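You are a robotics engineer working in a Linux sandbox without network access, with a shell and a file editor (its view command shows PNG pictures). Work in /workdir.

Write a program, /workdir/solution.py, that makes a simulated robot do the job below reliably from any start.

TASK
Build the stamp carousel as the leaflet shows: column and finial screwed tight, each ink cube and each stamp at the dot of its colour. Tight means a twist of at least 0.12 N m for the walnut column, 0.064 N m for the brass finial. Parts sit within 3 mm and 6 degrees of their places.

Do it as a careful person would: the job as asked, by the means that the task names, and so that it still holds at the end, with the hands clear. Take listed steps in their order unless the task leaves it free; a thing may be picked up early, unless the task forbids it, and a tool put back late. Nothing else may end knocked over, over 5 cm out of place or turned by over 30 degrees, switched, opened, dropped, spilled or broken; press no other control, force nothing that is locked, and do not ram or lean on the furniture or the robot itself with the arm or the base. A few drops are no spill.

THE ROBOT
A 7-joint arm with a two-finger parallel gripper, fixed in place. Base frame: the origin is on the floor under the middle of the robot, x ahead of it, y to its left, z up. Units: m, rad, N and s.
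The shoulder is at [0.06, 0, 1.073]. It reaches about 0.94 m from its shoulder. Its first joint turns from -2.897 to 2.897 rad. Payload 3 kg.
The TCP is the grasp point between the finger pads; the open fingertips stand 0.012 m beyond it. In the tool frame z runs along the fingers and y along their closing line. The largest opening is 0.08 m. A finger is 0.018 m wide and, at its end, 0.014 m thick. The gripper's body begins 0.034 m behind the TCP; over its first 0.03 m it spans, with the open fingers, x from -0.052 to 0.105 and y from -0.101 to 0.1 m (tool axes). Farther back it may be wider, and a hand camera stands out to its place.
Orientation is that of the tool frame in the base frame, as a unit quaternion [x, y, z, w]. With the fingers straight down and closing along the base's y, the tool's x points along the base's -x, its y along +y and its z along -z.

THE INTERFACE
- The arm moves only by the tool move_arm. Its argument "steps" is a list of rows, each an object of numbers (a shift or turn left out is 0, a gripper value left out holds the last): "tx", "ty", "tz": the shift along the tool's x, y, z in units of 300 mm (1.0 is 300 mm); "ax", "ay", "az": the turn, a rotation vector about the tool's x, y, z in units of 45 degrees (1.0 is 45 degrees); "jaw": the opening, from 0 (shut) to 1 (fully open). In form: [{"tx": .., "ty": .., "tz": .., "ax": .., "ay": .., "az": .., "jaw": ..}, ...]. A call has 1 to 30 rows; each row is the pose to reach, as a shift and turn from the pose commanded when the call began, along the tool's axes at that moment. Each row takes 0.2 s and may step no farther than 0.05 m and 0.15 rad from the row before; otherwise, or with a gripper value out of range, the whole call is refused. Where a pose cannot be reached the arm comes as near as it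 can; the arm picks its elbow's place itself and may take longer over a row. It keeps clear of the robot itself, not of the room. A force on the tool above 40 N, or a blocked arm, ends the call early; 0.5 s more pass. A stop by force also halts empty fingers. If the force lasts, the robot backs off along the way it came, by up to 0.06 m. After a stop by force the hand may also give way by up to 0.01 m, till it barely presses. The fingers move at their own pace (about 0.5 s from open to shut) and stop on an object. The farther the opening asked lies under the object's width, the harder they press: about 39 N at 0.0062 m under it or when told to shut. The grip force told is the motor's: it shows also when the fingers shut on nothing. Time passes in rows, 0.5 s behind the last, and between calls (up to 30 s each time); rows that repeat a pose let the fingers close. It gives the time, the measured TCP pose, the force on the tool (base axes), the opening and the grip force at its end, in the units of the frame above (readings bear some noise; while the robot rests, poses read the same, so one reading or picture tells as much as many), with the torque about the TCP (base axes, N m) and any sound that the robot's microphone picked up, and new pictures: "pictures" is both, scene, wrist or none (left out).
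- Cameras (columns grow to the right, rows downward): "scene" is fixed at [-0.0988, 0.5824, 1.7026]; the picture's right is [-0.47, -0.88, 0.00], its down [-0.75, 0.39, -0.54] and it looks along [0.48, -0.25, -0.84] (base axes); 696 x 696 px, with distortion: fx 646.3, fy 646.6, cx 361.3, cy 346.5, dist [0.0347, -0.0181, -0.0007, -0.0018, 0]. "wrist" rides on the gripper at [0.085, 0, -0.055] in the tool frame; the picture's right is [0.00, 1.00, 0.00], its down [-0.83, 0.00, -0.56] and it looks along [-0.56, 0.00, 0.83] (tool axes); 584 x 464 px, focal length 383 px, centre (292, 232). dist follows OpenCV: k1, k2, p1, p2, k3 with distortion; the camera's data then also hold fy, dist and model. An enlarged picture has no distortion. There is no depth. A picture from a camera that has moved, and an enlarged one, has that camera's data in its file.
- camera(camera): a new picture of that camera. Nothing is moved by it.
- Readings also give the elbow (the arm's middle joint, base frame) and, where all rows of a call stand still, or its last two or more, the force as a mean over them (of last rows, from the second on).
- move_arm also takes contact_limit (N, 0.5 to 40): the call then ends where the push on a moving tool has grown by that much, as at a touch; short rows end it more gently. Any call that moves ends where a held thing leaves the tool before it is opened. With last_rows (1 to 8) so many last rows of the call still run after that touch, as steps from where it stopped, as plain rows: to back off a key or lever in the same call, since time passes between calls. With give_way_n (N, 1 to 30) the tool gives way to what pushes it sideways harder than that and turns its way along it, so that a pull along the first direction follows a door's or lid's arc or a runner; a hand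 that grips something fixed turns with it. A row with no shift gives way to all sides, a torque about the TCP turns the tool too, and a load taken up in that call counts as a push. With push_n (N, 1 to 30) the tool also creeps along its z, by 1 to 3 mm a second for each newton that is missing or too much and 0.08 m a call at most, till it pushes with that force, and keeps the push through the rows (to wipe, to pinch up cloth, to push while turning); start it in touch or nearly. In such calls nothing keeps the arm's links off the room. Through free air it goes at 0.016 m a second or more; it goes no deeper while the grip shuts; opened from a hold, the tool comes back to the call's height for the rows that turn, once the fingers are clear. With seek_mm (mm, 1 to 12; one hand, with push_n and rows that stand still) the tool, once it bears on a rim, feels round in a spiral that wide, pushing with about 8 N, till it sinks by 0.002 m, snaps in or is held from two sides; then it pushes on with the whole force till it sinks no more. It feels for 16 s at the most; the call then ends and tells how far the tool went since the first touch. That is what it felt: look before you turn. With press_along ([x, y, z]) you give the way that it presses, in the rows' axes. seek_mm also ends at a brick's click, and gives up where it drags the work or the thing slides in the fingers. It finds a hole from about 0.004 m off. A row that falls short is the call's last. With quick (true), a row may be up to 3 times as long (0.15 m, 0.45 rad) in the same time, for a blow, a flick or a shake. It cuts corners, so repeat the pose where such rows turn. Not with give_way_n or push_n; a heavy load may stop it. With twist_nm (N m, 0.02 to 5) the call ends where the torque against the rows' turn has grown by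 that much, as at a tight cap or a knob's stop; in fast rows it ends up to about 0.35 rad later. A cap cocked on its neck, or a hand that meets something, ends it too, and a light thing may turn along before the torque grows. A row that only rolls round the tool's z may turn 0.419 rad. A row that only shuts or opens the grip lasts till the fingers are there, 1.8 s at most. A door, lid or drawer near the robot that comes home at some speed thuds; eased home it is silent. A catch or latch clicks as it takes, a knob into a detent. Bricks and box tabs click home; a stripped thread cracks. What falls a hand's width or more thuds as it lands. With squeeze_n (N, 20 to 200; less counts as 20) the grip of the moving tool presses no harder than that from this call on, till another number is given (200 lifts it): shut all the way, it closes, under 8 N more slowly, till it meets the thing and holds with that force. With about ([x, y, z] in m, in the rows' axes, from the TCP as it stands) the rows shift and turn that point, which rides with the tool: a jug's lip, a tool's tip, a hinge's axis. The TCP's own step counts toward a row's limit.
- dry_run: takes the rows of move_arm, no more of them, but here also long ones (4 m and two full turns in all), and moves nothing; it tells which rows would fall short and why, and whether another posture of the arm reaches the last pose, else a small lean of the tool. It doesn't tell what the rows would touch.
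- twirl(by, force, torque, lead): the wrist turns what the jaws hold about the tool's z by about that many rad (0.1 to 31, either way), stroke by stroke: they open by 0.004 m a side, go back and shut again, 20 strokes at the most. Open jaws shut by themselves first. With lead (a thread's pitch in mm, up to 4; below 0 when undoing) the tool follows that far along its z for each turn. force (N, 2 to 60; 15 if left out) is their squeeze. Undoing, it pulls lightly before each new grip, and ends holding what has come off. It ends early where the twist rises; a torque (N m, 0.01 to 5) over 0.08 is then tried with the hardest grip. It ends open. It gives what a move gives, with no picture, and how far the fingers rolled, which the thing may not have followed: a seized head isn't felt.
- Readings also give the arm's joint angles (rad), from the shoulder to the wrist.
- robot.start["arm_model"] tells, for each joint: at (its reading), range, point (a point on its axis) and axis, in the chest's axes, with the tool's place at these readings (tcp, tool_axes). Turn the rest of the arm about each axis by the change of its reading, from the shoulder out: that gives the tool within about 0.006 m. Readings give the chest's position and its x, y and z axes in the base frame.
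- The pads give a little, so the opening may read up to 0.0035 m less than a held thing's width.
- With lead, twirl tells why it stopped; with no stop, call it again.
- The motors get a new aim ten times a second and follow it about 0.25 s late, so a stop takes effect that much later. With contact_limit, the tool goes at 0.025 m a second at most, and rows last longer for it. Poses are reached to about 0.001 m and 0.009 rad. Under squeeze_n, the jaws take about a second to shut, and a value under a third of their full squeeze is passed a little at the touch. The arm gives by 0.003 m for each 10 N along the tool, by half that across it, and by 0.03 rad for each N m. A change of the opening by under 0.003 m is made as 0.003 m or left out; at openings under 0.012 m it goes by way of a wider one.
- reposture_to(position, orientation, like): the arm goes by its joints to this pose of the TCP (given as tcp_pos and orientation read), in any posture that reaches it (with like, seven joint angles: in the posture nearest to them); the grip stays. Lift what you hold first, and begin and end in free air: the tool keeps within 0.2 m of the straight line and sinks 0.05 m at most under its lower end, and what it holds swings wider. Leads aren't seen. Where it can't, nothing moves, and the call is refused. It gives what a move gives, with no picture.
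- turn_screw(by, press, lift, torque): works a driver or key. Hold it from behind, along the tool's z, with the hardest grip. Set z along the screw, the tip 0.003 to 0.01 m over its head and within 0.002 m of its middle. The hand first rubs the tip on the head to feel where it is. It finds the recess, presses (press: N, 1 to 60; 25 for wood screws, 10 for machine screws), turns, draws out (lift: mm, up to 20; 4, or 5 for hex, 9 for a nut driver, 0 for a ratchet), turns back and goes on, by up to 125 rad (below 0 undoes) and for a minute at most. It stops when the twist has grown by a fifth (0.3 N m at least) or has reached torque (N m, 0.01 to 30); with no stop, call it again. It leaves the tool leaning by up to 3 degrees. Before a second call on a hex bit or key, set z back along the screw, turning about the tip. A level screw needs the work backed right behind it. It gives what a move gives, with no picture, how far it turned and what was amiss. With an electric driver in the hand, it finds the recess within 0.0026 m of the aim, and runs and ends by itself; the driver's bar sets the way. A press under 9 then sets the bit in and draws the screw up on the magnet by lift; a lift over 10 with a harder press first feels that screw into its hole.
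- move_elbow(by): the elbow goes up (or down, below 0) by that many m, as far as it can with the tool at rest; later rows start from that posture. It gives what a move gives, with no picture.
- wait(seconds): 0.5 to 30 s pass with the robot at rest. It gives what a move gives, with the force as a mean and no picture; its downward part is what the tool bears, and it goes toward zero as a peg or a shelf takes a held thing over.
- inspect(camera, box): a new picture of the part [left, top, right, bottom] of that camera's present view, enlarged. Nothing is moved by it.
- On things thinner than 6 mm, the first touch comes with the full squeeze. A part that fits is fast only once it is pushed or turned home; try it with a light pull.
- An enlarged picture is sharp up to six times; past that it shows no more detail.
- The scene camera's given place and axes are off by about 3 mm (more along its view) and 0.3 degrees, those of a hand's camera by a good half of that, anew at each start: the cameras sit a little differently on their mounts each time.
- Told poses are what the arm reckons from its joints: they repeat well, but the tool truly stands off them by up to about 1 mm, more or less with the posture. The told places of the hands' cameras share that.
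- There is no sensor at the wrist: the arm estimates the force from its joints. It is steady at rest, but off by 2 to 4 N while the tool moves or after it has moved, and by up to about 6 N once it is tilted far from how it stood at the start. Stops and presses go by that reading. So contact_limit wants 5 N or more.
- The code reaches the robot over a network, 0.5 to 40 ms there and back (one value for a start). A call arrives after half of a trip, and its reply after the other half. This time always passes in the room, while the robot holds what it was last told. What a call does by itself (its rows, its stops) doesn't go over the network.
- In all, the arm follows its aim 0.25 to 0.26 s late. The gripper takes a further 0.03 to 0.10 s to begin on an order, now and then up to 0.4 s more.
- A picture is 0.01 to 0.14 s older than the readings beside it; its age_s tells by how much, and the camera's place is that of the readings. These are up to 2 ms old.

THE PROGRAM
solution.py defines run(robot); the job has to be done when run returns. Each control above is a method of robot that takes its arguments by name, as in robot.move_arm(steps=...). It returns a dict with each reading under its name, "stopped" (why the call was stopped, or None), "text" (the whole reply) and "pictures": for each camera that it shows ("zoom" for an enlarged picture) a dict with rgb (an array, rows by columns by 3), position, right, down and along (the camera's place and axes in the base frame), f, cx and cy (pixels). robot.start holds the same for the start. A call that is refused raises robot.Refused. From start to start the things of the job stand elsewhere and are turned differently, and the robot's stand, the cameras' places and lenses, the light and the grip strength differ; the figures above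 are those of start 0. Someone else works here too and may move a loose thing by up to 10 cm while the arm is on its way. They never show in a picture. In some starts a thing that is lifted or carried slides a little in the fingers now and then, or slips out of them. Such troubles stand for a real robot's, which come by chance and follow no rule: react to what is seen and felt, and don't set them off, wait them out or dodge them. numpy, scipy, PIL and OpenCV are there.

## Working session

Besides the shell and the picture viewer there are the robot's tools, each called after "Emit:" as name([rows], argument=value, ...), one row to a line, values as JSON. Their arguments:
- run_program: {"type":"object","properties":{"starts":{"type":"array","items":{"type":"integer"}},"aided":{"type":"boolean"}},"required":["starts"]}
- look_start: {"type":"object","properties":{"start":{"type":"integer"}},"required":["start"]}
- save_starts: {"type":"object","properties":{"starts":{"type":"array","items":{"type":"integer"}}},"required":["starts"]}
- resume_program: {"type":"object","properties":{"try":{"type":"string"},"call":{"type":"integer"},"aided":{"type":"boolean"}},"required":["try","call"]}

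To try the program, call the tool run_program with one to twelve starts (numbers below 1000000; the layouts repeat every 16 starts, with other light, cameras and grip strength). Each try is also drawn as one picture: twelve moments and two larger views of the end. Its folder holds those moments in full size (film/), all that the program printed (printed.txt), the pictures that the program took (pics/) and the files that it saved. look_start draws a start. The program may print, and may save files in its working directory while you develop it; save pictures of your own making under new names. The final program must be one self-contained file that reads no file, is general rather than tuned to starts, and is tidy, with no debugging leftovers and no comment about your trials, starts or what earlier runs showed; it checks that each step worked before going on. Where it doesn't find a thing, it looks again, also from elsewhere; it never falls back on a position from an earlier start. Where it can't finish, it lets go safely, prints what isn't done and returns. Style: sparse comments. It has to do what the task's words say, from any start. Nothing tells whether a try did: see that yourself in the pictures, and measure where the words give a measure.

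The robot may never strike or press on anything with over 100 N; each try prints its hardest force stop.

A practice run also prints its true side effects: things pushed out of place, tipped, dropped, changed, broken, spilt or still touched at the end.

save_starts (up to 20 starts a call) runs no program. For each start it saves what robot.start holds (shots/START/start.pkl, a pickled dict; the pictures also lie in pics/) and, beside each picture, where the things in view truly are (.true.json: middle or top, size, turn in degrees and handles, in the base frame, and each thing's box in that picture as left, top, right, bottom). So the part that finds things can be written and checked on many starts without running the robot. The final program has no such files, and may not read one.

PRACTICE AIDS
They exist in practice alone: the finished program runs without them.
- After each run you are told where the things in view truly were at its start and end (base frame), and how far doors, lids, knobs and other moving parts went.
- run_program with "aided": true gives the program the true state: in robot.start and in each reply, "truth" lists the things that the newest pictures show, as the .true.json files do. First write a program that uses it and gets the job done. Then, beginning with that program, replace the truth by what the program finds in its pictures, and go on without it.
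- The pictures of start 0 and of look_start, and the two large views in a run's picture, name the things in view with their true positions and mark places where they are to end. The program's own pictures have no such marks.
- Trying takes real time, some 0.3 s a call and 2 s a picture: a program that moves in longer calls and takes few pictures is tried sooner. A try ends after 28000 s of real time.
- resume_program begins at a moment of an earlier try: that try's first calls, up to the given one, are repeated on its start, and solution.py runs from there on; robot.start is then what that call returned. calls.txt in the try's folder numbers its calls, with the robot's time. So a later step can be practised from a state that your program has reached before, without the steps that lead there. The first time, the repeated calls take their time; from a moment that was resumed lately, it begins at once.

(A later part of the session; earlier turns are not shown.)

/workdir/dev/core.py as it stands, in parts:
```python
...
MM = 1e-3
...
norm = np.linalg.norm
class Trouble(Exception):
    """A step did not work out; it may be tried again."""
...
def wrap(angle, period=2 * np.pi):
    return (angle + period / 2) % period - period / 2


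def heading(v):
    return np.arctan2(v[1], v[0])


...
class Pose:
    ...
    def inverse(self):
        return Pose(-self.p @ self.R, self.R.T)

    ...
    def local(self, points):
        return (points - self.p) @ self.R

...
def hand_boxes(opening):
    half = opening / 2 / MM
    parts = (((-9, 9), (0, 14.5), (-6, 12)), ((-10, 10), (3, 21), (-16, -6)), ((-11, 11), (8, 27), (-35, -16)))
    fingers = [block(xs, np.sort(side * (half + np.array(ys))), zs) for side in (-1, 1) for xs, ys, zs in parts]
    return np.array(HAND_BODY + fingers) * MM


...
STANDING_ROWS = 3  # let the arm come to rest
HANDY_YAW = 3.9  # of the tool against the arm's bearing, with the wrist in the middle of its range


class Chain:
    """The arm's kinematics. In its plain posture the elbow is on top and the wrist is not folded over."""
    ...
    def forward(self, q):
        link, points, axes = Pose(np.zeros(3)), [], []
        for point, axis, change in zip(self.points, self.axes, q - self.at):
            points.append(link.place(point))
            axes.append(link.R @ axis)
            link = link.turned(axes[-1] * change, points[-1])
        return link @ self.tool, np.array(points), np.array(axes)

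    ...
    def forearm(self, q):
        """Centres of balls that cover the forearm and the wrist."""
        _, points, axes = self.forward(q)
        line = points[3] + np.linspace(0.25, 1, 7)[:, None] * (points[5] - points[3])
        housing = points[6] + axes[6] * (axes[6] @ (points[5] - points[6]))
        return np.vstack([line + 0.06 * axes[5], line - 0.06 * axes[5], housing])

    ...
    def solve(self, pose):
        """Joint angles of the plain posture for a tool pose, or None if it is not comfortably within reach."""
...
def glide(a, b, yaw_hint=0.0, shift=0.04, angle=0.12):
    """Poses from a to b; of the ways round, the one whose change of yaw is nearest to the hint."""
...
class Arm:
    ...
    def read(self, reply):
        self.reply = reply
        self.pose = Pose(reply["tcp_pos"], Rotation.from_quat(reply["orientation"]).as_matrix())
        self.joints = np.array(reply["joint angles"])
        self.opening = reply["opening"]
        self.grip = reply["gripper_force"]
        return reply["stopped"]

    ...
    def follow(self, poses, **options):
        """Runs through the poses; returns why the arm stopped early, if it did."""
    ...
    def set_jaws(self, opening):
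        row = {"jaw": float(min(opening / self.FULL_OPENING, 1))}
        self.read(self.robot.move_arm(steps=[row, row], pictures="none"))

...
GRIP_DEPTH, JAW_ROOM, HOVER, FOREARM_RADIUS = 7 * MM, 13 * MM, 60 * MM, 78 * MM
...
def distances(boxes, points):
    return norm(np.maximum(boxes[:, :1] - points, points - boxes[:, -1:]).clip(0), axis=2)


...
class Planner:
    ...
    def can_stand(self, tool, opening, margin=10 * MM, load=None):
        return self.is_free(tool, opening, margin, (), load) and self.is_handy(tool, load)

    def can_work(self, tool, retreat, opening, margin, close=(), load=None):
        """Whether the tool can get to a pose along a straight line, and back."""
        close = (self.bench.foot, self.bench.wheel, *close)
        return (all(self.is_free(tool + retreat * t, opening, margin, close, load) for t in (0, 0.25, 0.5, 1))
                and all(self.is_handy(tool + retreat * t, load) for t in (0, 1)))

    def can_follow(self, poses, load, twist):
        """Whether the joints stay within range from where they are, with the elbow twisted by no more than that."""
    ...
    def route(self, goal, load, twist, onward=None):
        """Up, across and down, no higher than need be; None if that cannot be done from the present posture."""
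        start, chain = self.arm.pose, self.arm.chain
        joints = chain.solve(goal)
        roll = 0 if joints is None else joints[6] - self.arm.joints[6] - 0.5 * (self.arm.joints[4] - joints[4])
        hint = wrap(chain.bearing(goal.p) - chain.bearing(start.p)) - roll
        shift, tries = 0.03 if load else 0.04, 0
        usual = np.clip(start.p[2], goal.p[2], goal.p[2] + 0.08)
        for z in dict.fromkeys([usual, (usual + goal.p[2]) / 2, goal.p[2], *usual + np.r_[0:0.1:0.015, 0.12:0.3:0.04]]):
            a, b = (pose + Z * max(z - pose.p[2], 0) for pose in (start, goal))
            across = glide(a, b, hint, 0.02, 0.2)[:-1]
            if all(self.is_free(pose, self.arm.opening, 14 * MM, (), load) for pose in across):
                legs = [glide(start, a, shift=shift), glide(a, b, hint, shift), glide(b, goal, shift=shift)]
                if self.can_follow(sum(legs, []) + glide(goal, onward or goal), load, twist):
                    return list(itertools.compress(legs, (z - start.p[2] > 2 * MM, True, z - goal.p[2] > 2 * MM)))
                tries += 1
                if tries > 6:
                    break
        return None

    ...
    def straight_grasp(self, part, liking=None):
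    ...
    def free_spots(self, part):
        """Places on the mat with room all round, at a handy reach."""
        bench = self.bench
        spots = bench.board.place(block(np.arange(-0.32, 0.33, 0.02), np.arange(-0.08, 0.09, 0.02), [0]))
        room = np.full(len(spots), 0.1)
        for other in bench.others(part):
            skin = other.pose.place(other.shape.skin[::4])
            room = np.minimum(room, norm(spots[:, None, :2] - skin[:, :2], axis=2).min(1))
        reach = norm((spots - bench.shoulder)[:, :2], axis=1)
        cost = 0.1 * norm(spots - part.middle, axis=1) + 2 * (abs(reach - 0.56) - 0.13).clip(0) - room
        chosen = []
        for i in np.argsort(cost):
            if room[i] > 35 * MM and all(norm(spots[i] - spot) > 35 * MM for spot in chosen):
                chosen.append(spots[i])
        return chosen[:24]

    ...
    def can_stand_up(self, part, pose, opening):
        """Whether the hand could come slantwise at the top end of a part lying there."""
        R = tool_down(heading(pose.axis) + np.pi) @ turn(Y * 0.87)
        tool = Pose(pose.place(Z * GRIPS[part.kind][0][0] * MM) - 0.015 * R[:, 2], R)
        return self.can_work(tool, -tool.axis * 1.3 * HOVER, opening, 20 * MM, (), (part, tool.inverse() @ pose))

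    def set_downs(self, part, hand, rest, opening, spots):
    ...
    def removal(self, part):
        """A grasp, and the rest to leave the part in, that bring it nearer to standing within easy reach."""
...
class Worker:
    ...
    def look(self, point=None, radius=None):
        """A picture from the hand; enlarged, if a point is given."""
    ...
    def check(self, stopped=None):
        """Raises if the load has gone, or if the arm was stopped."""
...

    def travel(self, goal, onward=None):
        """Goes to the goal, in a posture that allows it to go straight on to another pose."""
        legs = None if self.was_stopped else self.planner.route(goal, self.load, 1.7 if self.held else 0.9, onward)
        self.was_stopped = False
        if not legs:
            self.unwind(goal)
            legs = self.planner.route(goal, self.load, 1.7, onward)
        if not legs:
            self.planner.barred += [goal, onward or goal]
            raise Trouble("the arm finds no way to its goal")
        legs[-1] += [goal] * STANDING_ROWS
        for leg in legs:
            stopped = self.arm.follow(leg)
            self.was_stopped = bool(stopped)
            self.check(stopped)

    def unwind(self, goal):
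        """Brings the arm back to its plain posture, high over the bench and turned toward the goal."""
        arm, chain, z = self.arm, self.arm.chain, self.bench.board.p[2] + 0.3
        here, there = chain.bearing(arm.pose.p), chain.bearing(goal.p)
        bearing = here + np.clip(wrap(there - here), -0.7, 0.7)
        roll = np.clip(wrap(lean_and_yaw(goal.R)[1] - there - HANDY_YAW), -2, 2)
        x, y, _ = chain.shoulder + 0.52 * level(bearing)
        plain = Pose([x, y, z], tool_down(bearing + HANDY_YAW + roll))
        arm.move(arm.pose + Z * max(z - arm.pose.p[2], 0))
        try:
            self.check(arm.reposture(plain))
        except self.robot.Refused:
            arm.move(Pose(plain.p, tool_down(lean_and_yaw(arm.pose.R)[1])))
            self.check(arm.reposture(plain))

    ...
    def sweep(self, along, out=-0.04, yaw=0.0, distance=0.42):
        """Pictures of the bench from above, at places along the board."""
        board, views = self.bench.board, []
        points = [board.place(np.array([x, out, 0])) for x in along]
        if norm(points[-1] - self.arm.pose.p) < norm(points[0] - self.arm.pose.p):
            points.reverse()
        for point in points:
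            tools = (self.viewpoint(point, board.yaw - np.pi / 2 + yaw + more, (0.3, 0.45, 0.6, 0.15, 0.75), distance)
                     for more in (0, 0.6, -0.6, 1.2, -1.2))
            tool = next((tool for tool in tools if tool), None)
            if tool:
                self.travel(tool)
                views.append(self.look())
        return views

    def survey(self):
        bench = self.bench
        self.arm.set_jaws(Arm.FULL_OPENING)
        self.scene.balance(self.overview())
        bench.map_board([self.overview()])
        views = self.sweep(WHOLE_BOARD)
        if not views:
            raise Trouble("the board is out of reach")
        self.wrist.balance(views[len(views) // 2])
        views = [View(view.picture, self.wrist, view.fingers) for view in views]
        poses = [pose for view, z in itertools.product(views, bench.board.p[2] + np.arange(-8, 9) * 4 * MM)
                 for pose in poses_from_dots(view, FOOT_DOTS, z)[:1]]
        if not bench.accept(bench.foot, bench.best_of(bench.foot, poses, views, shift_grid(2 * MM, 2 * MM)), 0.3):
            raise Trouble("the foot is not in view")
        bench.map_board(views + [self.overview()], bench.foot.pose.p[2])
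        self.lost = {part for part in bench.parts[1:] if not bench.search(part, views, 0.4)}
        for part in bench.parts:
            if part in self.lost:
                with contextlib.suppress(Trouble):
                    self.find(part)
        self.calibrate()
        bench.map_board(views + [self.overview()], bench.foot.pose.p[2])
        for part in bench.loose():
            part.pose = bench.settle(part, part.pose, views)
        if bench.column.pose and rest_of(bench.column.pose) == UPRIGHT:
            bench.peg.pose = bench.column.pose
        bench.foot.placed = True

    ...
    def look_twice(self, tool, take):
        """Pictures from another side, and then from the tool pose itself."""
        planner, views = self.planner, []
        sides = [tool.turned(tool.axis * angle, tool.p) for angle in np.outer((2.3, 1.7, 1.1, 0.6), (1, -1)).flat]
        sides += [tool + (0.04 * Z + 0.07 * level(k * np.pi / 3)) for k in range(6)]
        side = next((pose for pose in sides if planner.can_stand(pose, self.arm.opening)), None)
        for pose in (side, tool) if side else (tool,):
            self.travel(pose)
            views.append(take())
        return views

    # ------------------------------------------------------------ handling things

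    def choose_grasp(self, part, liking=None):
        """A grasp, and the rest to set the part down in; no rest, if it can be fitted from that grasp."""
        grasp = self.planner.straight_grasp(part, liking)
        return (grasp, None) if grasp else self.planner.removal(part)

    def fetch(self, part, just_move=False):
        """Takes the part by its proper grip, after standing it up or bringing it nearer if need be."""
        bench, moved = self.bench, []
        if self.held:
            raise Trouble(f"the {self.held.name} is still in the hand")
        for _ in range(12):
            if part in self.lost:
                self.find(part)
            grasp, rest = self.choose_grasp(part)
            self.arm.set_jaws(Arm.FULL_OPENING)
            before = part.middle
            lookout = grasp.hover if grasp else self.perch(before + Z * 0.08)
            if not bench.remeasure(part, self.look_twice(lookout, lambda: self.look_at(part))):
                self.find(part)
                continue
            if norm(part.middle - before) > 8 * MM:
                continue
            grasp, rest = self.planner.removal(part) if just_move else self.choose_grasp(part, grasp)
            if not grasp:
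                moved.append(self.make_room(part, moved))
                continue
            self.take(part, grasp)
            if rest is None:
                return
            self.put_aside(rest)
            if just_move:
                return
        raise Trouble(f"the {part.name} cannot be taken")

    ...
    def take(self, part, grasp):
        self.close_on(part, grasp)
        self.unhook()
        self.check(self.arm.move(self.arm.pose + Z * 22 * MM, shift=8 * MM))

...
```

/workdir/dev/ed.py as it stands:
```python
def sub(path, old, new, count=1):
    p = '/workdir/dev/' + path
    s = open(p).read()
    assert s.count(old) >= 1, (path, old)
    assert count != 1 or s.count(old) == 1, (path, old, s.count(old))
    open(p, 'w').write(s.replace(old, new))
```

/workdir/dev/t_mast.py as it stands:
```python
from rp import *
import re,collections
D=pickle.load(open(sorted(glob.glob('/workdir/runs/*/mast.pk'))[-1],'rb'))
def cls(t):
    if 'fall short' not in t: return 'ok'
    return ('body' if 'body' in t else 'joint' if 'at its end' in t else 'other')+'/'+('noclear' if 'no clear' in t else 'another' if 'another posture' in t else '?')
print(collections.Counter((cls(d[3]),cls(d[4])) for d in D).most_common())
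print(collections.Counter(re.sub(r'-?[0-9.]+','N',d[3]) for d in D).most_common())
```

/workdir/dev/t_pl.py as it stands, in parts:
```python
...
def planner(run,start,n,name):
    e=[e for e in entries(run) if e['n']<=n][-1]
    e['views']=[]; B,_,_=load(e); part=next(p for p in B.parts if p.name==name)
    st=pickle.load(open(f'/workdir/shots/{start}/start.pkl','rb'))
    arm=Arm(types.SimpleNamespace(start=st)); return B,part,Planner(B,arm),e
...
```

```bash
cd /workdir/dev && cat >> t_mast.py <<'E'
ch=Chain(eval(open('start14.txt').read()))
def dists(p,R,q,m):
    tool=Pose(p,R); line=np.c_[np.tile(m,(40,1)),np.linspace(.74,1.5,40)]
    hand=distances(hand_boxes(.08),tool.local(line)).min()
    balls=norm(ch.forearm(q)[:,:2]-m,axis=1)
    pts=ch.forward(q)[1]
    return hand,balls[:7].min(),balls[7:14].min(),balls[14],norm(pts[3,:2]-m)
m=np.array([-.165,.16])
rows=[]
for p,R,q,one,many in D:
    d=dists(p,R,q,m); rows.append((min(d[0],min(d[1:4])-.06),cls(many),d,p,q,many))
rows.sort(key=lambda r:r[0])
np.set_printoptions(precision=2)
for i,r in enumerate(rows):
    if i<45 or r[1]!='ok': print(i,'%.3f'%r[0],r[1],np.round(np.array(r[2])*1e3),r[3],r[4],re.findall(r'row (\d+)',r[5])[:1],re.findall(r'(\d+) \(',r[5]),re.findall(r'short by (.*? rad)',r[5]))
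E
python3 t_mast.py | tail -n +3
```

```text
0 -0.057 body/another [ 84.   3. 104. 207. 163.] [-0.2   0.34  0.89] [ 2.34  0.11  0.    2.44 -0.49  0.9  -0.26] ['5'] ['22'] ['0.005 m and 0.052 rad']
1 -0.056 body/another [130.   4.  63. 229.  84.] [-0.24  0.41  0.84] [ 2.42  0.39  0.    2.26 -1.14  0.97  1.45] ['3'] ['17'] ['0.013 m and 0.087 rad']
2 -0.051 body/another [  9.   9.  38. 110. 185.] [-0.2   0.29  0.85] [ 2.47  0.03  0.    2.76  1.46  0.13 -1.63] ['7'] ['19'] ['0.013 m and 0.087 rad']
3 -0.050 body/another [ 99.  10. 104. 203. 143.] [-0.27  0.34  0.85] [2.34 0.18 0.   2.53 0.48 0.4  0.24] ['3'] ['10'] ['0.017 m and 0.052 rad']
4 -0.049 body/another [114.  11. 121. 278. 105.] [-0.18  0.37  0.86] [ 2.29  0.35  0.    2.19 -0.38  1.22  0.84] ['4'] ['14'] ['0.008 m and 0.035 rad']
5 -0.047 body/another [161.  13. 103. 212. 109.] [-0.26  0.36  0.81] [ 2.33  0.31  0.    2.48  0.59  0.28 -3.14] ['6'] ['19'] ['0.011 m and 0.157 rad']
6 -0.046 body/another [158.  14.  41. 203.  94.] [-0.24  0.41  0.86] [ 2.45  0.34  0.    2.32 -1.33  0.98 -2.01] ['5'] ['24'] ['0.004 m and 0.105 rad']
7 -0.046 body/another [ 86.  14.  79. 159. 128.] [-0.18  0.34  0.83] [ 2.36  0.23  0.    2.51 -1.01  0.79 -1.64] ['5'] ['20'] ['0.012 m and 0.209 rad']
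8 -0.044 body/another [ 80.  16. 104. 188. 162.] [-0.22  0.35  0.87] [ 2.33  0.11  0.    2.5  -0.62  0.7   0.85] ['4'] ['14'] ['0.016 m and 0.087 rad']
9 -0.042 body/another [157.  18.  93. 298.  59.] [-0.23  0.42  0.85] [ 2.41  0.5   0.    2.04 -0.79  1.26 -0.75] ['3'] ['12'] ['0.008 m and 0.105 rad']
10 -0.042 ok [183.  18. 129. 300.  78.] [-0.26  0.39  0.78] [ 2.28  0.52  0.    2.15 -0.1   0.74  1.08] [] [] []
11 -0.041 body/another [ 81.  19. 106. 241. 141.] [-0.23  0.29  0.88] [ 2.36  0.18  0.    2.33 -0.03  1.13 -1.79] ['4'] ['17'] ['0.003 m and 0.052 rad']
12 -0.038 body/noclear [  0.  22.  57.  80. 216.] [-0.12  0.32  0.9 ] [ 2.4  -0.07  0.    2.75 -1.18  0.98 -2.78] ['10'] ['27'] ['0.01 m and 0.244 rad']
13 -0.037 body/another [ 84.  23. 142. 251. 130.] [-0.19  0.31  0.84] [2.22 0.27 0.   2.37 0.12 1.02 1.41] ['3'] ['7'] ['0.034 m and 0.07 rad']
14 -0.037 body/noclear [ 15.  45.  23. 146. 148.] [-0.18  0.3   0.87] [ 2.57  0.15  0.    2.57 -1.02  1.07 -2.97] ['6'] ['27'] ['0.006 m and 0.14 rad']
15 -0.037 body/noclear [ 18.  23. 134. 118. 201.] [-0.15  0.28  0.84] [ 2.24 -0.01  0.    2.8  -0.38  0.47 -0.09] ['6'] ['18'] ['0.013 m and 0.087 rad']
16 -0.036 body/another [139.  24. 143. 201. 113.] [-0.21  0.36  0.78] [ 2.22  0.35  0.    2.54 -0.03  0.24 -3.1 ] ['7'] ['20'] ['0.015 m and 0.244 rad']
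17 -0.033 ok [178.  27. 147. 268. 125.] [-0.25  0.42  0.85] [ 2.2   0.3   0.    2.35 -0.    0.5  -2.13] [] [] []
18 -0.032 ok [198.  28. 126. 316.  95.] [-0.22  0.46  0.87] [ 2.26  0.42  0.    2.06 -0.65  1.01 -1.25] [] [] []
19 -0.031 ok [197.  29. 149. 270. 141.] [-0.24  0.41  0.87] [ 2.2   0.23  0.    2.35  0.05  0.59 -3.28] [] [] []
20 -0.029 ok [135.  31. 149. 245. 110.] [-0.23  0.4   0.79] [2.2  0.39 0.   2.42 0.04 0.34 0.09] [] [] []
21 -0.028 ok [177.  32. 148. 301.  85.] [-0.17  0.37  0.78] [ 2.23  0.56  0.    2.09 -0.29  1.17 -2.31] [] [] []
22 -0.027 body/another [130.  33. 148. 199. 154.] [-0.26  0.41  0.89] [ 2.19  0.17  0.    2.54 -0.26  0.06 -0.13] ['6'] ['19'] ['0.004 m and 0.035 rad']
23 -0.026 body/another [ 77.  34. 152. 217. 152.] [-0.18  0.34  0.83] [2.18 0.19 0.   2.56 0.18 0.57 0.25] ['4'] ['10'] ['0.008 m and 0.035 rad']
24 -0.026 body/noclear [ 75.  34.  85. 124. 195.] [-0.19  0.35  0.89] [ 2.31  0.01  0.    2.63 -1.13  0.67  0.72] ['5'] ['21'] ['0.004 m and 0.035 rad']
25 -0.025 ok [225.  35. 146. 294. 120.] [-0.27  0.47  0.87] [ 2.19  0.33  0.    2.28  0.37  0.34 -2.6 ] [] [] []
26 -0.025 ok [194.  35. 150. 289. 119.] [-0.2   0.39  0.84] [ 2.19  0.34  0.    2.25 -0.15  0.88 -2.41] [] [] []
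27 -0.024 body/another [ 70.  36.  70. 176. 124.] [-0.19  0.27  0.83] [ 2.46  0.23  0.    2.5  -0.52  0.95 -2.3 ] ['4'] ['21'] ['0.007 m and 0.105 rad']
28 -0.024 body/another [ 87.  36. 117. 170. 149.] [-0.14  0.35  0.82] [ 2.24  0.18  0.    2.75  0.84  0.03 -0.6 ] ['7'] ['12'] ['0.022 m and 0.105 rad']
29 -0.022 body/another [ 87.  38.  80. 206. 157.] [-0.26  0.29  0.88] [ 2.45  0.12  0.    2.45 -0.22  0.8   1.25] ['2'] ['8'] ['0.022 m and 0.052 rad']
30 -0.021 ok [190.  39. 146. 301.  91.] [-0.22  0.46  0.8 ] [ 2.21  0.53  0.    2.11 -0.7   0.78 -0.3 ] [] [] []
31 -0.020 ok [130.  40. 160. 255. 144.] [-0.2   0.38  0.84] [ 2.16  0.23  0.    2.43  0.1   0.6  -0.02] [] [] []
32 -0.018 ok [197.  42. 157. 295. 142.] [-0.18  0.42  0.89] [ 2.16  0.24  0.    2.23 -0.29  0.96 -1.96] [] [] []
33 -0.018 body/another [109.  42.  91. 174. 173.] [-0.17  0.38  0.87] [2.28 0.08 0.   2.68 1.16 0.03 0.18] ['3'] ['5'] ['0.018 m and 0.035 rad']
34 -0.017 body/another [ 79.  43. 106. 210. 168.] [-0.26  0.32  0.88] [ 2.25  0.11  0.    2.54  1.01  0.67 -2.1 ] ['11'] ['28'] ['0.003 m and 0.035 rad']
35 -0.017 ok [107.  43. 126. 301.  44.] [-0.19  0.33  0.77] [ 2.36  0.71  0.    1.95 -0.33  1.44 -1.14] [] [] []
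36 -0.016 body/another [ 61.  44. 161. 172. 155.] [-0.12  0.29  0.8 ] [ 2.14  0.19  0.    2.69 -0.16  0.58  0.05] ['7'] ['15'] ['0.021 m and 0.105 rad']
37 -0.016 body/another [ 65.  44. 153. 159. 237.] [-0.13  0.31  0.87] [ 2.16 -0.12  0.    2.88  0.46  0.29  1.27] ['4'] ['7'] ['0.011 m and 0.017 rad']
38 -0.015 body/another [ 66.  45. 151. 166. 194.] [-0.13  0.35  0.85] [ 2.16  0.03  0.    2.84  0.49  0.07 -0.95] ['11'] ['18'] ['0.005 m and 0.035 rad']
39 -0.015 ok [197.  45. 126. 276.  98.] [-0.21  0.47  0.84] [ 2.23  0.43  0.    2.17 -0.95  0.84  0.41] [] [] []
40 -0.015 body/noclear [ 24.  45. 152. 102. 254.] [-0.14  0.29  0.88] [ 2.18 -0.18  0.    2.93 -0.28  0.32  0.16] ['6'] ['14'] ['0.016 m and 0.087 rad']
41 -0.012 body/another [ 71.  48. 141. 169. 190.] [-0.13  0.35  0.87] [ 2.18  0.04  0.    2.62 -0.67  0.72  1.26] ['4'] ['10'] ['0.011 m and 0.035 rad']
42 -0.011 ok [170.  49. 161. 302.  89.] [-0.11  0.44  0.79] [ 2.19  0.64  0.    2.04 -0.77  1.26 -0.73] [] [] []
43 -0.010 body/another [118.  50. 135. 170. 170.] [-0.19  0.37  0.86] [ 2.18  0.11  0.    2.58 -0.79  0.46 -1.74] ['6'] ['18'] ['0.006 m and 0.105 rad']
44 -0.010 ok [139.  50. 169. 243. 161.] [-0.18  0.4   0.86] [ 2.12  0.17  0.    2.48 -0.17  0.56 -1.61] [] [] []
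49 -0.009 body/another [146.  51.  89. 327.  43.] [-0.25  0.31  0.88] [ 2.47  0.55  0.    1.87 -0.24  1.68  0.94] ['3'] ['16'] ['0.014 m and 0.07 rad']
50 -0.007 body/another [103.  53. 150. 196. 147.] [-0.17  0.37  0.82] [ 2.15  0.22  0.    2.53 -0.63  0.51 -1.41] ['6'] ['16'] ['0.004 m and 0.052 rad']
55 -0.003 body/another [ 60.  57. 134. 216. 188.] [-0.22  0.3   0.88] [2.17 0.04 0.   2.59 0.87 0.77 1.42] ['7'] ['11'] ['0.021 m and 0.087 rad']
56 -0.002 body/noclear [ 61.  58. 158. 164. 213.] [-0.1   0.34  0.88] [ 2.12 -0.04  0.    2.69 -0.56  0.73 -3.3 ] ['14'] ['23'] ['0.007 m and 0.14 rad']
59 -0.001 body/noclear [  0.  59.  95.  78. 151.] [-0.22  0.27  0.81] [ 2.24  0.17  0.    2.71 -1.26  0.18  1.39] ['4'] ['14'] ['0.021 m and 0.087 rad']
60 -0.001 body/another [ 68.  59. 179. 178. 183.] [-0.13  0.33  0.83] [ 2.08  0.09  0.    2.76 -0.08  0.31  0.81] ['4'] ['7'] ['0.013 m and 0.035 rad']
66 0.007 body/another [ 42.  67. 186. 149. 194.] [-0.1   0.3   0.82] [ 2.05  0.05  0.    2.9  -0.14  0.19 -0.18] ['8'] ['14'] ['0.01 m and 0.052 rad']
68 0.009 body/another [ 58.  69. 174. 182. 218.] [-0.09  0.29  0.84] [ 2.07 -0.05  0.    2.9   0.51  0.34  0.17] ['6'] ['8'] ['0.024 m and 0.052 rad']
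69 0.011 body/another [138.  71. 159. 209. 165.] [-0.21  0.43  0.88] [ 2.1   0.16  0.    2.49 -0.75  0.28 -2.84] ['9'] ['22'] ['0.008 m and 0.209 rad']
70 0.011 body/noclear [ 50.  71. 145.  85. 216.] [-0.2   0.3   0.88] [ 2.13 -0.05  0.    2.84 -0.87  0.05 -1.54] ['7'] ['17'] ['0.011 m and 0.157 rad']
71 0.011 body/another [ 95.  71. 190. 188. 193.] [-0.11  0.35  0.84] [ 2.03  0.06  0.    2.76 -0.13  0.33 -1.52] ['18'] ['25'] ['0.01 m and 0.122 rad']
72 0.013 body/noclear [ 36.  73. 126. 107. 232.] [-0.13  0.35  0.9 ] [ 2.16 -0.11  0.    2.74 -1.11  0.58 -3.12] ['13'] ['26'] ['0.003 m and 0.087 rad']
73 0.013 body/another [ 46.  73. 193. 158. 186.] [-0.08  0.29  0.8 ] [ 2.02  0.1   0.    2.91 -0.05  0.18 -0.9 ] ['12'] ['19'] ['0.017 m and 0.122 rad']
93 0.028 body/another [ 74.  88. 191. 161. 222.] [-0.1   0.35  0.87] [ 1.99 -0.05  0.    2.8  -0.53  0.35  1.14] ['5'] ['7'] ['0.011 m and 0.035 rad']
104 0.037 body/another [ 59.  97. 192. 151. 204.] [-0.08  0.32  0.83] [ 1.97  0.03  0.    2.82 -0.64  0.39 -0.89] ['16'] ['25'] ['0.005 m and 0.052 rad']
106 0.038 body/another [ 71.  98. 164. 155. 217.] [-0.05  0.37  0.88] [ 2.03 -0.04  0.    2.71 -0.99  0.75 -2.67] ['21'] ['21'] ['0.01 m and 0.244 rad']
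162 0.075 body/another [ 99. 135. 220. 194. 178.] [-0.14  0.39  0.8 ] [ 1.84  0.33  0.    2.67 -0.83 -0.19 -0.45] ['21'] ['21'] ['0.005 m and 0.052 rad']
173 0.083 body/another [129. 143. 232. 176. 198.] [-0.06  0.32  0.79] [ 1.78  0.19  0.    2.86 -0.73  0.04 -1.42] ['20'] ['27'] ['0.012 m and 0.122 rad']
```

```bash
cd /workdir/dev && cp -r src src_v3 && python3 - <<'E'
from ed import sub
sub('src/b_arm.py','''with the wrist in the middle of its range
''','''with the wrist in the middle of its range
SIDEWAYS = 1.7  # with the arm turned farther back than this, the robot's own stand may be in the way
''')
sub('src/e_plan.py','''        cost = 0.1 * norm(spots - part.middle, axis=1) + 2 * (abs(reach - 0.56) - 0.13).clip(0) - room
''','''        behind = (abs(heading((spots - bench.shoulder).T)) - SIDEWAYS).clip(0)
        cost = 0.1 * norm(spots - part.middle, axis=1) + 2 * (abs(reach - 0.56) - 0.13).clip(0) + 0.25 * behind - room
''')
sub('src/e_plan.py','''        return self.can_work(tool, -tool.axis * 1.3 * HOVER, opening, 20 * MM, (), (part, tool.inverse() @ pose))
''','''        retreat = -tool.axis * 1.3 * HOVER
        return (self.can_work(tool, retreat, opening, 20 * MM, (), (part, tool.inverse() @ pose))
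                and abs(self.arm.chain.solve(tool + retreat)[0]) < SIDEWAYS)
''')
sub('src/e_plan.py','''                if self.can_follow(sum(legs, []) + glide(goal, onward or goal), load, twist):
''','''                if self.can_follow(sum(legs, []) + glide(goal, onward or goal), load, twist):
''')
sub('src/f_worker.py','''    def travel(self, goal, onward=None):
        """Goes to the goal, in a posture that allows it to go straight on to another pose."""
''','''    def way_to(self, goal, onward=None):
        """A route to the goal, in a posture that allows it to go straight on to another pose; or None."""
''')
sub('src/f_worker.py','''            self.planner.barred += [goal, onward or goal]
            raise Trouble("the arm finds no way to its goal")
        legs[-1] += [goal] * STANDING_ROWS
        for leg in legs:
            stopped = self.arm.follow(leg)
            self.was_stopped = bool(stopped)
            self.check(stopped)
''','''            self.planner.barred += [goal, onward or goal]
        return legs

    def visit(self, goals, onward=None):
        """Goes to the first of the goals to which there is a way; tells whether there was one."""
        for goal in filter(None, goals):
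            legs = self.way_to(goal, onward)
            if legs:
                legs[-1] += [goal] * STANDING_ROWS
                for leg in legs:
                    stopped = self.arm.follow(leg)
                    self.was_stopped = bool(stopped)
                    self.check(stopped)
                return True
        return False

    def travel(self, goal, onward=None):
        if not self.visit([goal], onward):
            raise Trouble("the arm finds no way to its goal")
''')
sub('src/f_worker.py','''        bearing = here + np.clip(wrap(there - here), -0.7, 0.7)
''','''        bearing = np.clip(here + np.clip(wrap(there - here), -0.7, 0.7), -SIDEWAYS, SIDEWAYS)
''')
sub('src/f_worker.py','''            tool = next((tool for tool in tools if tool), None)
            if tool:
                self.travel(tool)
                views.append(self.look())
''','''            if self.visit(tools):
                views.append(self.look())
''',2)
sub('src/f_worker.py','''        planner, views = self.planner, []
        sides =''','''        views = []
        sides =''')
sub('src/f_worker.py','''        side = next((pose for pose in sides if planner.can_stand(pose, self.arm.opening)), None)
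        for pose in (side, tool) if side else (tool,):
            self.travel(pose)
            views.append(take())
        return views
''','''        if self.visit(side for side in sides if self.planner.can_stand(side, self.arm.opening)):
            views.append(take())
        self.travel(tool)
        return views + [take()]
''')
sub('src/f_worker.py','''    def choose_grasp(self, part, liking=None):
        """A grasp, and the rest to set the part down in; no rest, if it can be fitted from that grasp."""
        grasp = self.planner.straight_grasp(part, liking)
        return (grasp, None) if grasp else self.planner.removal(part)
''','''    def choose_grasp(self, part, liking=None, just_move=False):
        """A grasp within reach, and the rest to set the part down in; no rest, if it can be fitted from that grasp."""
        for _ in range(30):
            grasp = None if just_move else self.planner.straight_grasp(part, liking)
            grasp, rest = (grasp, None) if grasp else self.planner.removal(part)
            if not grasp or self.way_to(grasp.hover, grasp.tool):
                return grasp, rest
        return None, None
''')
sub('src/f_worker.py','''            grasp, rest = self.choose_grasp(part)
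            self.arm.set_jaws(Arm.FULL_OPENING)
''','''            self.arm.set_jaws(Arm.FULL_OPENING)
            grasp, rest = self.choose_grasp(part)
''')
sub('src/f_worker.py','''self.planner.removal(part) if just_move else self.choose_grasp(part, grasp)''','''self.choose_grasp(part, grasp, just_move)''')
E
cd /workdir && dev/build.sh && diff dev/final_v3.py dev/core.py; awk 'length>120' dev/core.py
```

```text
260a261
> SIDEWAYS = 1.7  # with the arm turned farther back than this, the robot's own stand may be in the way
1187c1188,1189
<         cost = 0.1 * norm(spots - part.middle, axis=1) + 2 * (abs(reach - 0.56) - 0.13).clip(0) - room
---
>         behind = (abs(heading((spots - bench.shoulder).T)) - SIDEWAYS).clip(0)
>         cost = 0.1 * norm(spots - part.middle, axis=1) + 2 * (abs(reach - 0.56) - 0.13).clip(0) + 0.25 * behind - room
1212c1214,1216
<         return self.can_work(tool, -tool.axis * 1.3 * HOVER, opening, 20 * MM, (), (part, tool.inverse() @ pose))
---
>         retreat = -tool.axis * 1.3 * HOVER
>         return (self.can_work(tool, retreat, opening, 20 * MM, (), (part, tool.inverse() @ pose))
>                 and abs(self.arm.chain.solve(tool + retreat)[0]) < SIDEWAYS)
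1319,1320c1323,1324
<     def travel(self, goal, onward=None):
<         """Goes to the goal, in a posture that allows it to go straight on to another pose."""
---
>     def way_to(self, goal, onward=None):
>         """A route to the goal, in a posture that allows it to go straight on to another pose; or None."""
1327a1332,1348
>         return legs
> 
>     def visit(self, goals, onward=None):
>         """Goes to the first of the goals to which there is a way; tells whether there was one."""
>         for goal in filter(None, goals):
>             legs = self.way_to(goal, onward)
>             if legs:
>                 legs[-1] += [goal] * STANDING_ROWS
>                 for leg in legs:
>                     stopped = self.arm.follow(leg)
>                     self.was_stopped = bool(stopped)
>                     self.check(stopped)
>                 return True
>         return False
> 
>     def travel(self, goal, onward=None):
>         if not self.visit([goal], onward):
1329,1333d1349
<         legs[-1] += [goal] * STANDING_ROWS
<         for leg in legs:
<             stopped = self.arm.follow(leg)
<             self.was_stopped = bool(stopped)
<             self.check(stopped)
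1339c1355
<         bearing = here + np.clip(wrap(there - here), -0.7, 0.7)
---
>         bearing = np.clip(here + np.clip(wrap(there - here), -0.7, 0.7), -SIDEWAYS, SIDEWAYS)
1361,1363c1377
<             tool = next((tool for tool in tools if tool), None)
<             if tool:
<                 self.travel(tool)
---
>             if self.visit(tools):
1410,1412c1424
<             tool = next((tool for tool in tools if tool), None)
<             if tool:
<                 self.travel(tool)
---
>             if self.visit(tools):
1440c1452
<         planner, views = self.planner, []
---
>         views = []
1443,1445c1455
<         side = next((pose for pose in sides if planner.can_stand(pose, self.arm.opening)), None)
<         for pose in (side, tool) if side else (tool,):
<             self.travel(pose)
---
>         if self.visit(side for side in sides if self.planner.can_stand(side, self.arm.opening)):
1447c1457,1458
<         return views
---
>         self.travel(tool)
>         return views + [take()]
1451,1454c1462,1469
<     def choose_grasp(self, part, liking=None):
<         """A grasp, and the rest to set the part down in; no rest, if it can be fitted from that grasp."""
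<         grasp = self.planner.straight_grasp(part, liking)
<         return (grasp, None) if grasp else self.planner.removal(part)
---
>     def choose_grasp(self, part, liking=None, just_move=False):
>         """A grasp within reach, and the rest to set the part down in; no rest, if it can be fitted from that grasp."""
>         for _ in range(30):
>             grasp = None if just_move else self.planner.straight_grasp(part, liking)
>             grasp, rest = (grasp, None) if grasp else self.planner.removal(part)
>             if not grasp or self.way_to(grasp.hover, grasp.tool):
>                 return grasp, rest
>         return None, None
1464d1478
<             grasp, rest = self.choose_grasp(part)
1465a1480
>             grasp, rest = self.choose_grasp(part)
1473c1488
<             grasp, rest = self.planner.removal(part) if just_move else self.choose_grasp(part, grasp)
---
>             grasp, rest = self.choose_grasp(part, grasp, just_move)
```

```bash
cd /workdir; ls; ls dev dev/src; cat dev/build.sh; wc -l dev/src/*.py; diff -r dev/src_v3 dev/src
```

```text
__pycache__
dev
pics
runs
shots
solution.py
start0
dev:
a1.pk
a2.pk
all.png
b1.pk
b2.pk
build.sh
chk.py
cmp.py
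colstat.py
core.py
d2.py
data.py
dbg.py
ed.py
final_v1.py
final_v2.py
final_v3.py
k1.txt
k2.txt
kin.sh
leaf.png
leaf.py
lg
lib0.py
lib1.py
loads.pk
meas.py
meas2.py
meas3.py
mont.py
o1.txt
o2.txt
off.py
p1.prof
rp.py
src
src_v1
src_v3
start14.txt
sum.sh
survey_tail.py
t.jpg
t.png
t1.jpg
t1.py
t1237.png
t1385.png
t2.jpg
t2.png
t3.png
t4.png
t5.png
t_ang.py
t_blk.py
t_close.py
t_col.py
t_dbg.py
t_err.py
t_err2.py
t_fin.py
t_kin.py
t_leaf.py
t_leaf2.py
t_load.py
t_load2.py
t_mast.py
t_pl.py
t_pl2.py
t_plan.py
t_rad.py
t_rad2.py
t_rad3.py
t_rad4.py
t_rad5.py
t_rad6.py
t_rem.py
t_slide.py
t_survey.py
t_wh.py
t_x.py
tail.py
x_low.py
x_mast.py
x_push.py
x_still.py
x_stray.py

dev/src:
a_geometry.py
b_arm.py
c_vision.py
d_bench.py
e_plan.py
f_worker.py
g_job.py
#!/bin/bash
cd /workdir; cat dev/src/[a-z]_*.py > dev/core.py
if [ "$1" = final ]; then cp dev/core.py solution.py; else cat dev/core.py dev/tail.py $1 > solution.py; fi
  254 dev/src/a_geometry.py
  154 dev/src/b_arm.py
  296 dev/src/c_vision.py
  308 dev/src/d_bench.py
  232 dev/src/e_plan.py
  370 dev/src/f_worker.py
  273 dev/src/g_job.py
 1887 total
diff -r dev/src_v3/b_arm.py dev/src/b_arm.py
6a7
> SIDEWAYS = 1.7  # with the arm turned farther back than this, the robot's own stand may be in the way
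diff -r dev/src_v3/e_plan.py dev/src/e_plan.py
176c176,177
<         cost = 0.1 * norm(spots - part.middle, axis=1) + 2 * (abs(reach - 0.56) - 0.13).clip(0) - room
---
>         behind = (abs(heading((spots - bench.shoulder).T)) - SIDEWAYS).clip(0)
>         cost = 0.1 * norm(spots - part.middle, axis=1) + 2 * (abs(reach - 0.56) - 0.13).clip(0) + 0.25 * behind - room
201c202,204
<         return self.can_work(tool, -tool.axis * 1.3 * HOVER, opening, 20 * MM, (), (part, tool.inverse() @ pose))
---
>         retreat = -tool.axis * 1.3 * HOVER
>         return (self.can_work(tool, retreat, opening, 20 * MM, (), (part, tool.inverse() @ pose))
>                 and abs(self.arm.chain.solve(tool + retreat)[0]) < SIDEWAYS)
diff -r dev/src_v3/f_worker.py dev/src/f_worker.py
79,80c79,80
<     def travel(self, goal, onward=None):
<         """Goes to the goal, in a posture that allows it to go straight on to another pose."""
---
>     def way_to(self, goal, onward=None):
>         """A route to the goal, in a posture that allows it to go straight on to another pose; or None."""
87a88,104
>         return legs
> 
>     def visit(self, goals, onward=None):
>         """Goes to the first of the goals to which there is a way; tells whether there was one."""
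>         for goal in filter(None, goals):
>             legs = self.way_to(goal, onward)
>             if legs:
>                 legs[-1] += [goal] * STANDING_ROWS
>                 for leg in legs:
>                     stopped = self.arm.follow(leg)
>                     self.was_stopped = bool(stopped)
>                     self.check(stopped)
>                 return True
>         return False
> 
>     def travel(self, goal, onward=None):
>         if not self.visit([goal], onward):
89,93d105
<         legs[-1] += [goal] * STANDING_ROWS
<         for leg in legs:
<             stopped = self.arm.follow(leg)
<             self.was_stopped = bool(stopped)
<             self.check(stopped)
99c111
<         bearing = here + np.clip(wrap(there - here), -0.7, 0.7)
---
>         bearing = np.clip(here + np.clip(wrap(there - here), -0.7, 0.7), -SIDEWAYS, SIDEWAYS)
121,123c133
<             tool = next((tool for tool in tools if tool), None)
<             if tool:
<                 self.travel(tool)
---
>             if self.visit(tools):
170,172c180
<             tool = next((tool for tool in tools if tool), None)
<             if tool:
<                 self.travel(tool)
---
>             if self.visit(tools):
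200c208
<         planner, views = self.planner, []
---
>         views = []
203,205c211
<         side = next((pose for pose in sides if planner.can_stand(pose, self.arm.opening)), None)
<         for pose in (side, tool) if side else (tool,):
<             self.travel(pose)
---
>         if self.visit(side for side in sides if self.planner.can_stand(side, self.arm.opening)):
207c213,214
<         return views
---
>         self.travel(tool)
>         return views + [take()]
211,214c218,225
<     def choose_grasp(self, part, liking=None):
<         """A grasp, and the rest to set the part down in; no rest, if it can be fitted from that grasp."""
<         grasp = self.planner.straight_grasp(part, liking)
<         return (grasp, None) if grasp else self.planner.removal(part)
---
>     def choose_grasp(self, part, liking=None, just_move=False):
>         """A grasp within reach, and the rest to set the part down in; no rest, if it can be fitted from that grasp."""
>         for _ in range(30):
>             grasp = None if just_move else self.planner.straight_grasp(part, liking)
>             grasp, rest = (grasp, None) if grasp else self.planner.removal(part)
>             if not grasp or self.way_to(grasp.hover, grasp.tool):
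>                 return grasp, rest
>         return None, None
224d234
<             grasp, rest = self.choose_grasp(part)
225a236
>             grasp, rest = self.choose_grasp(part)
233c244
<             grasp, rest = self.planner.removal(part) if just_move else self.choose_grasp(part, grasp)
---
>             grasp, rest = self.choose_grasp(part, grasp, just_move)
```

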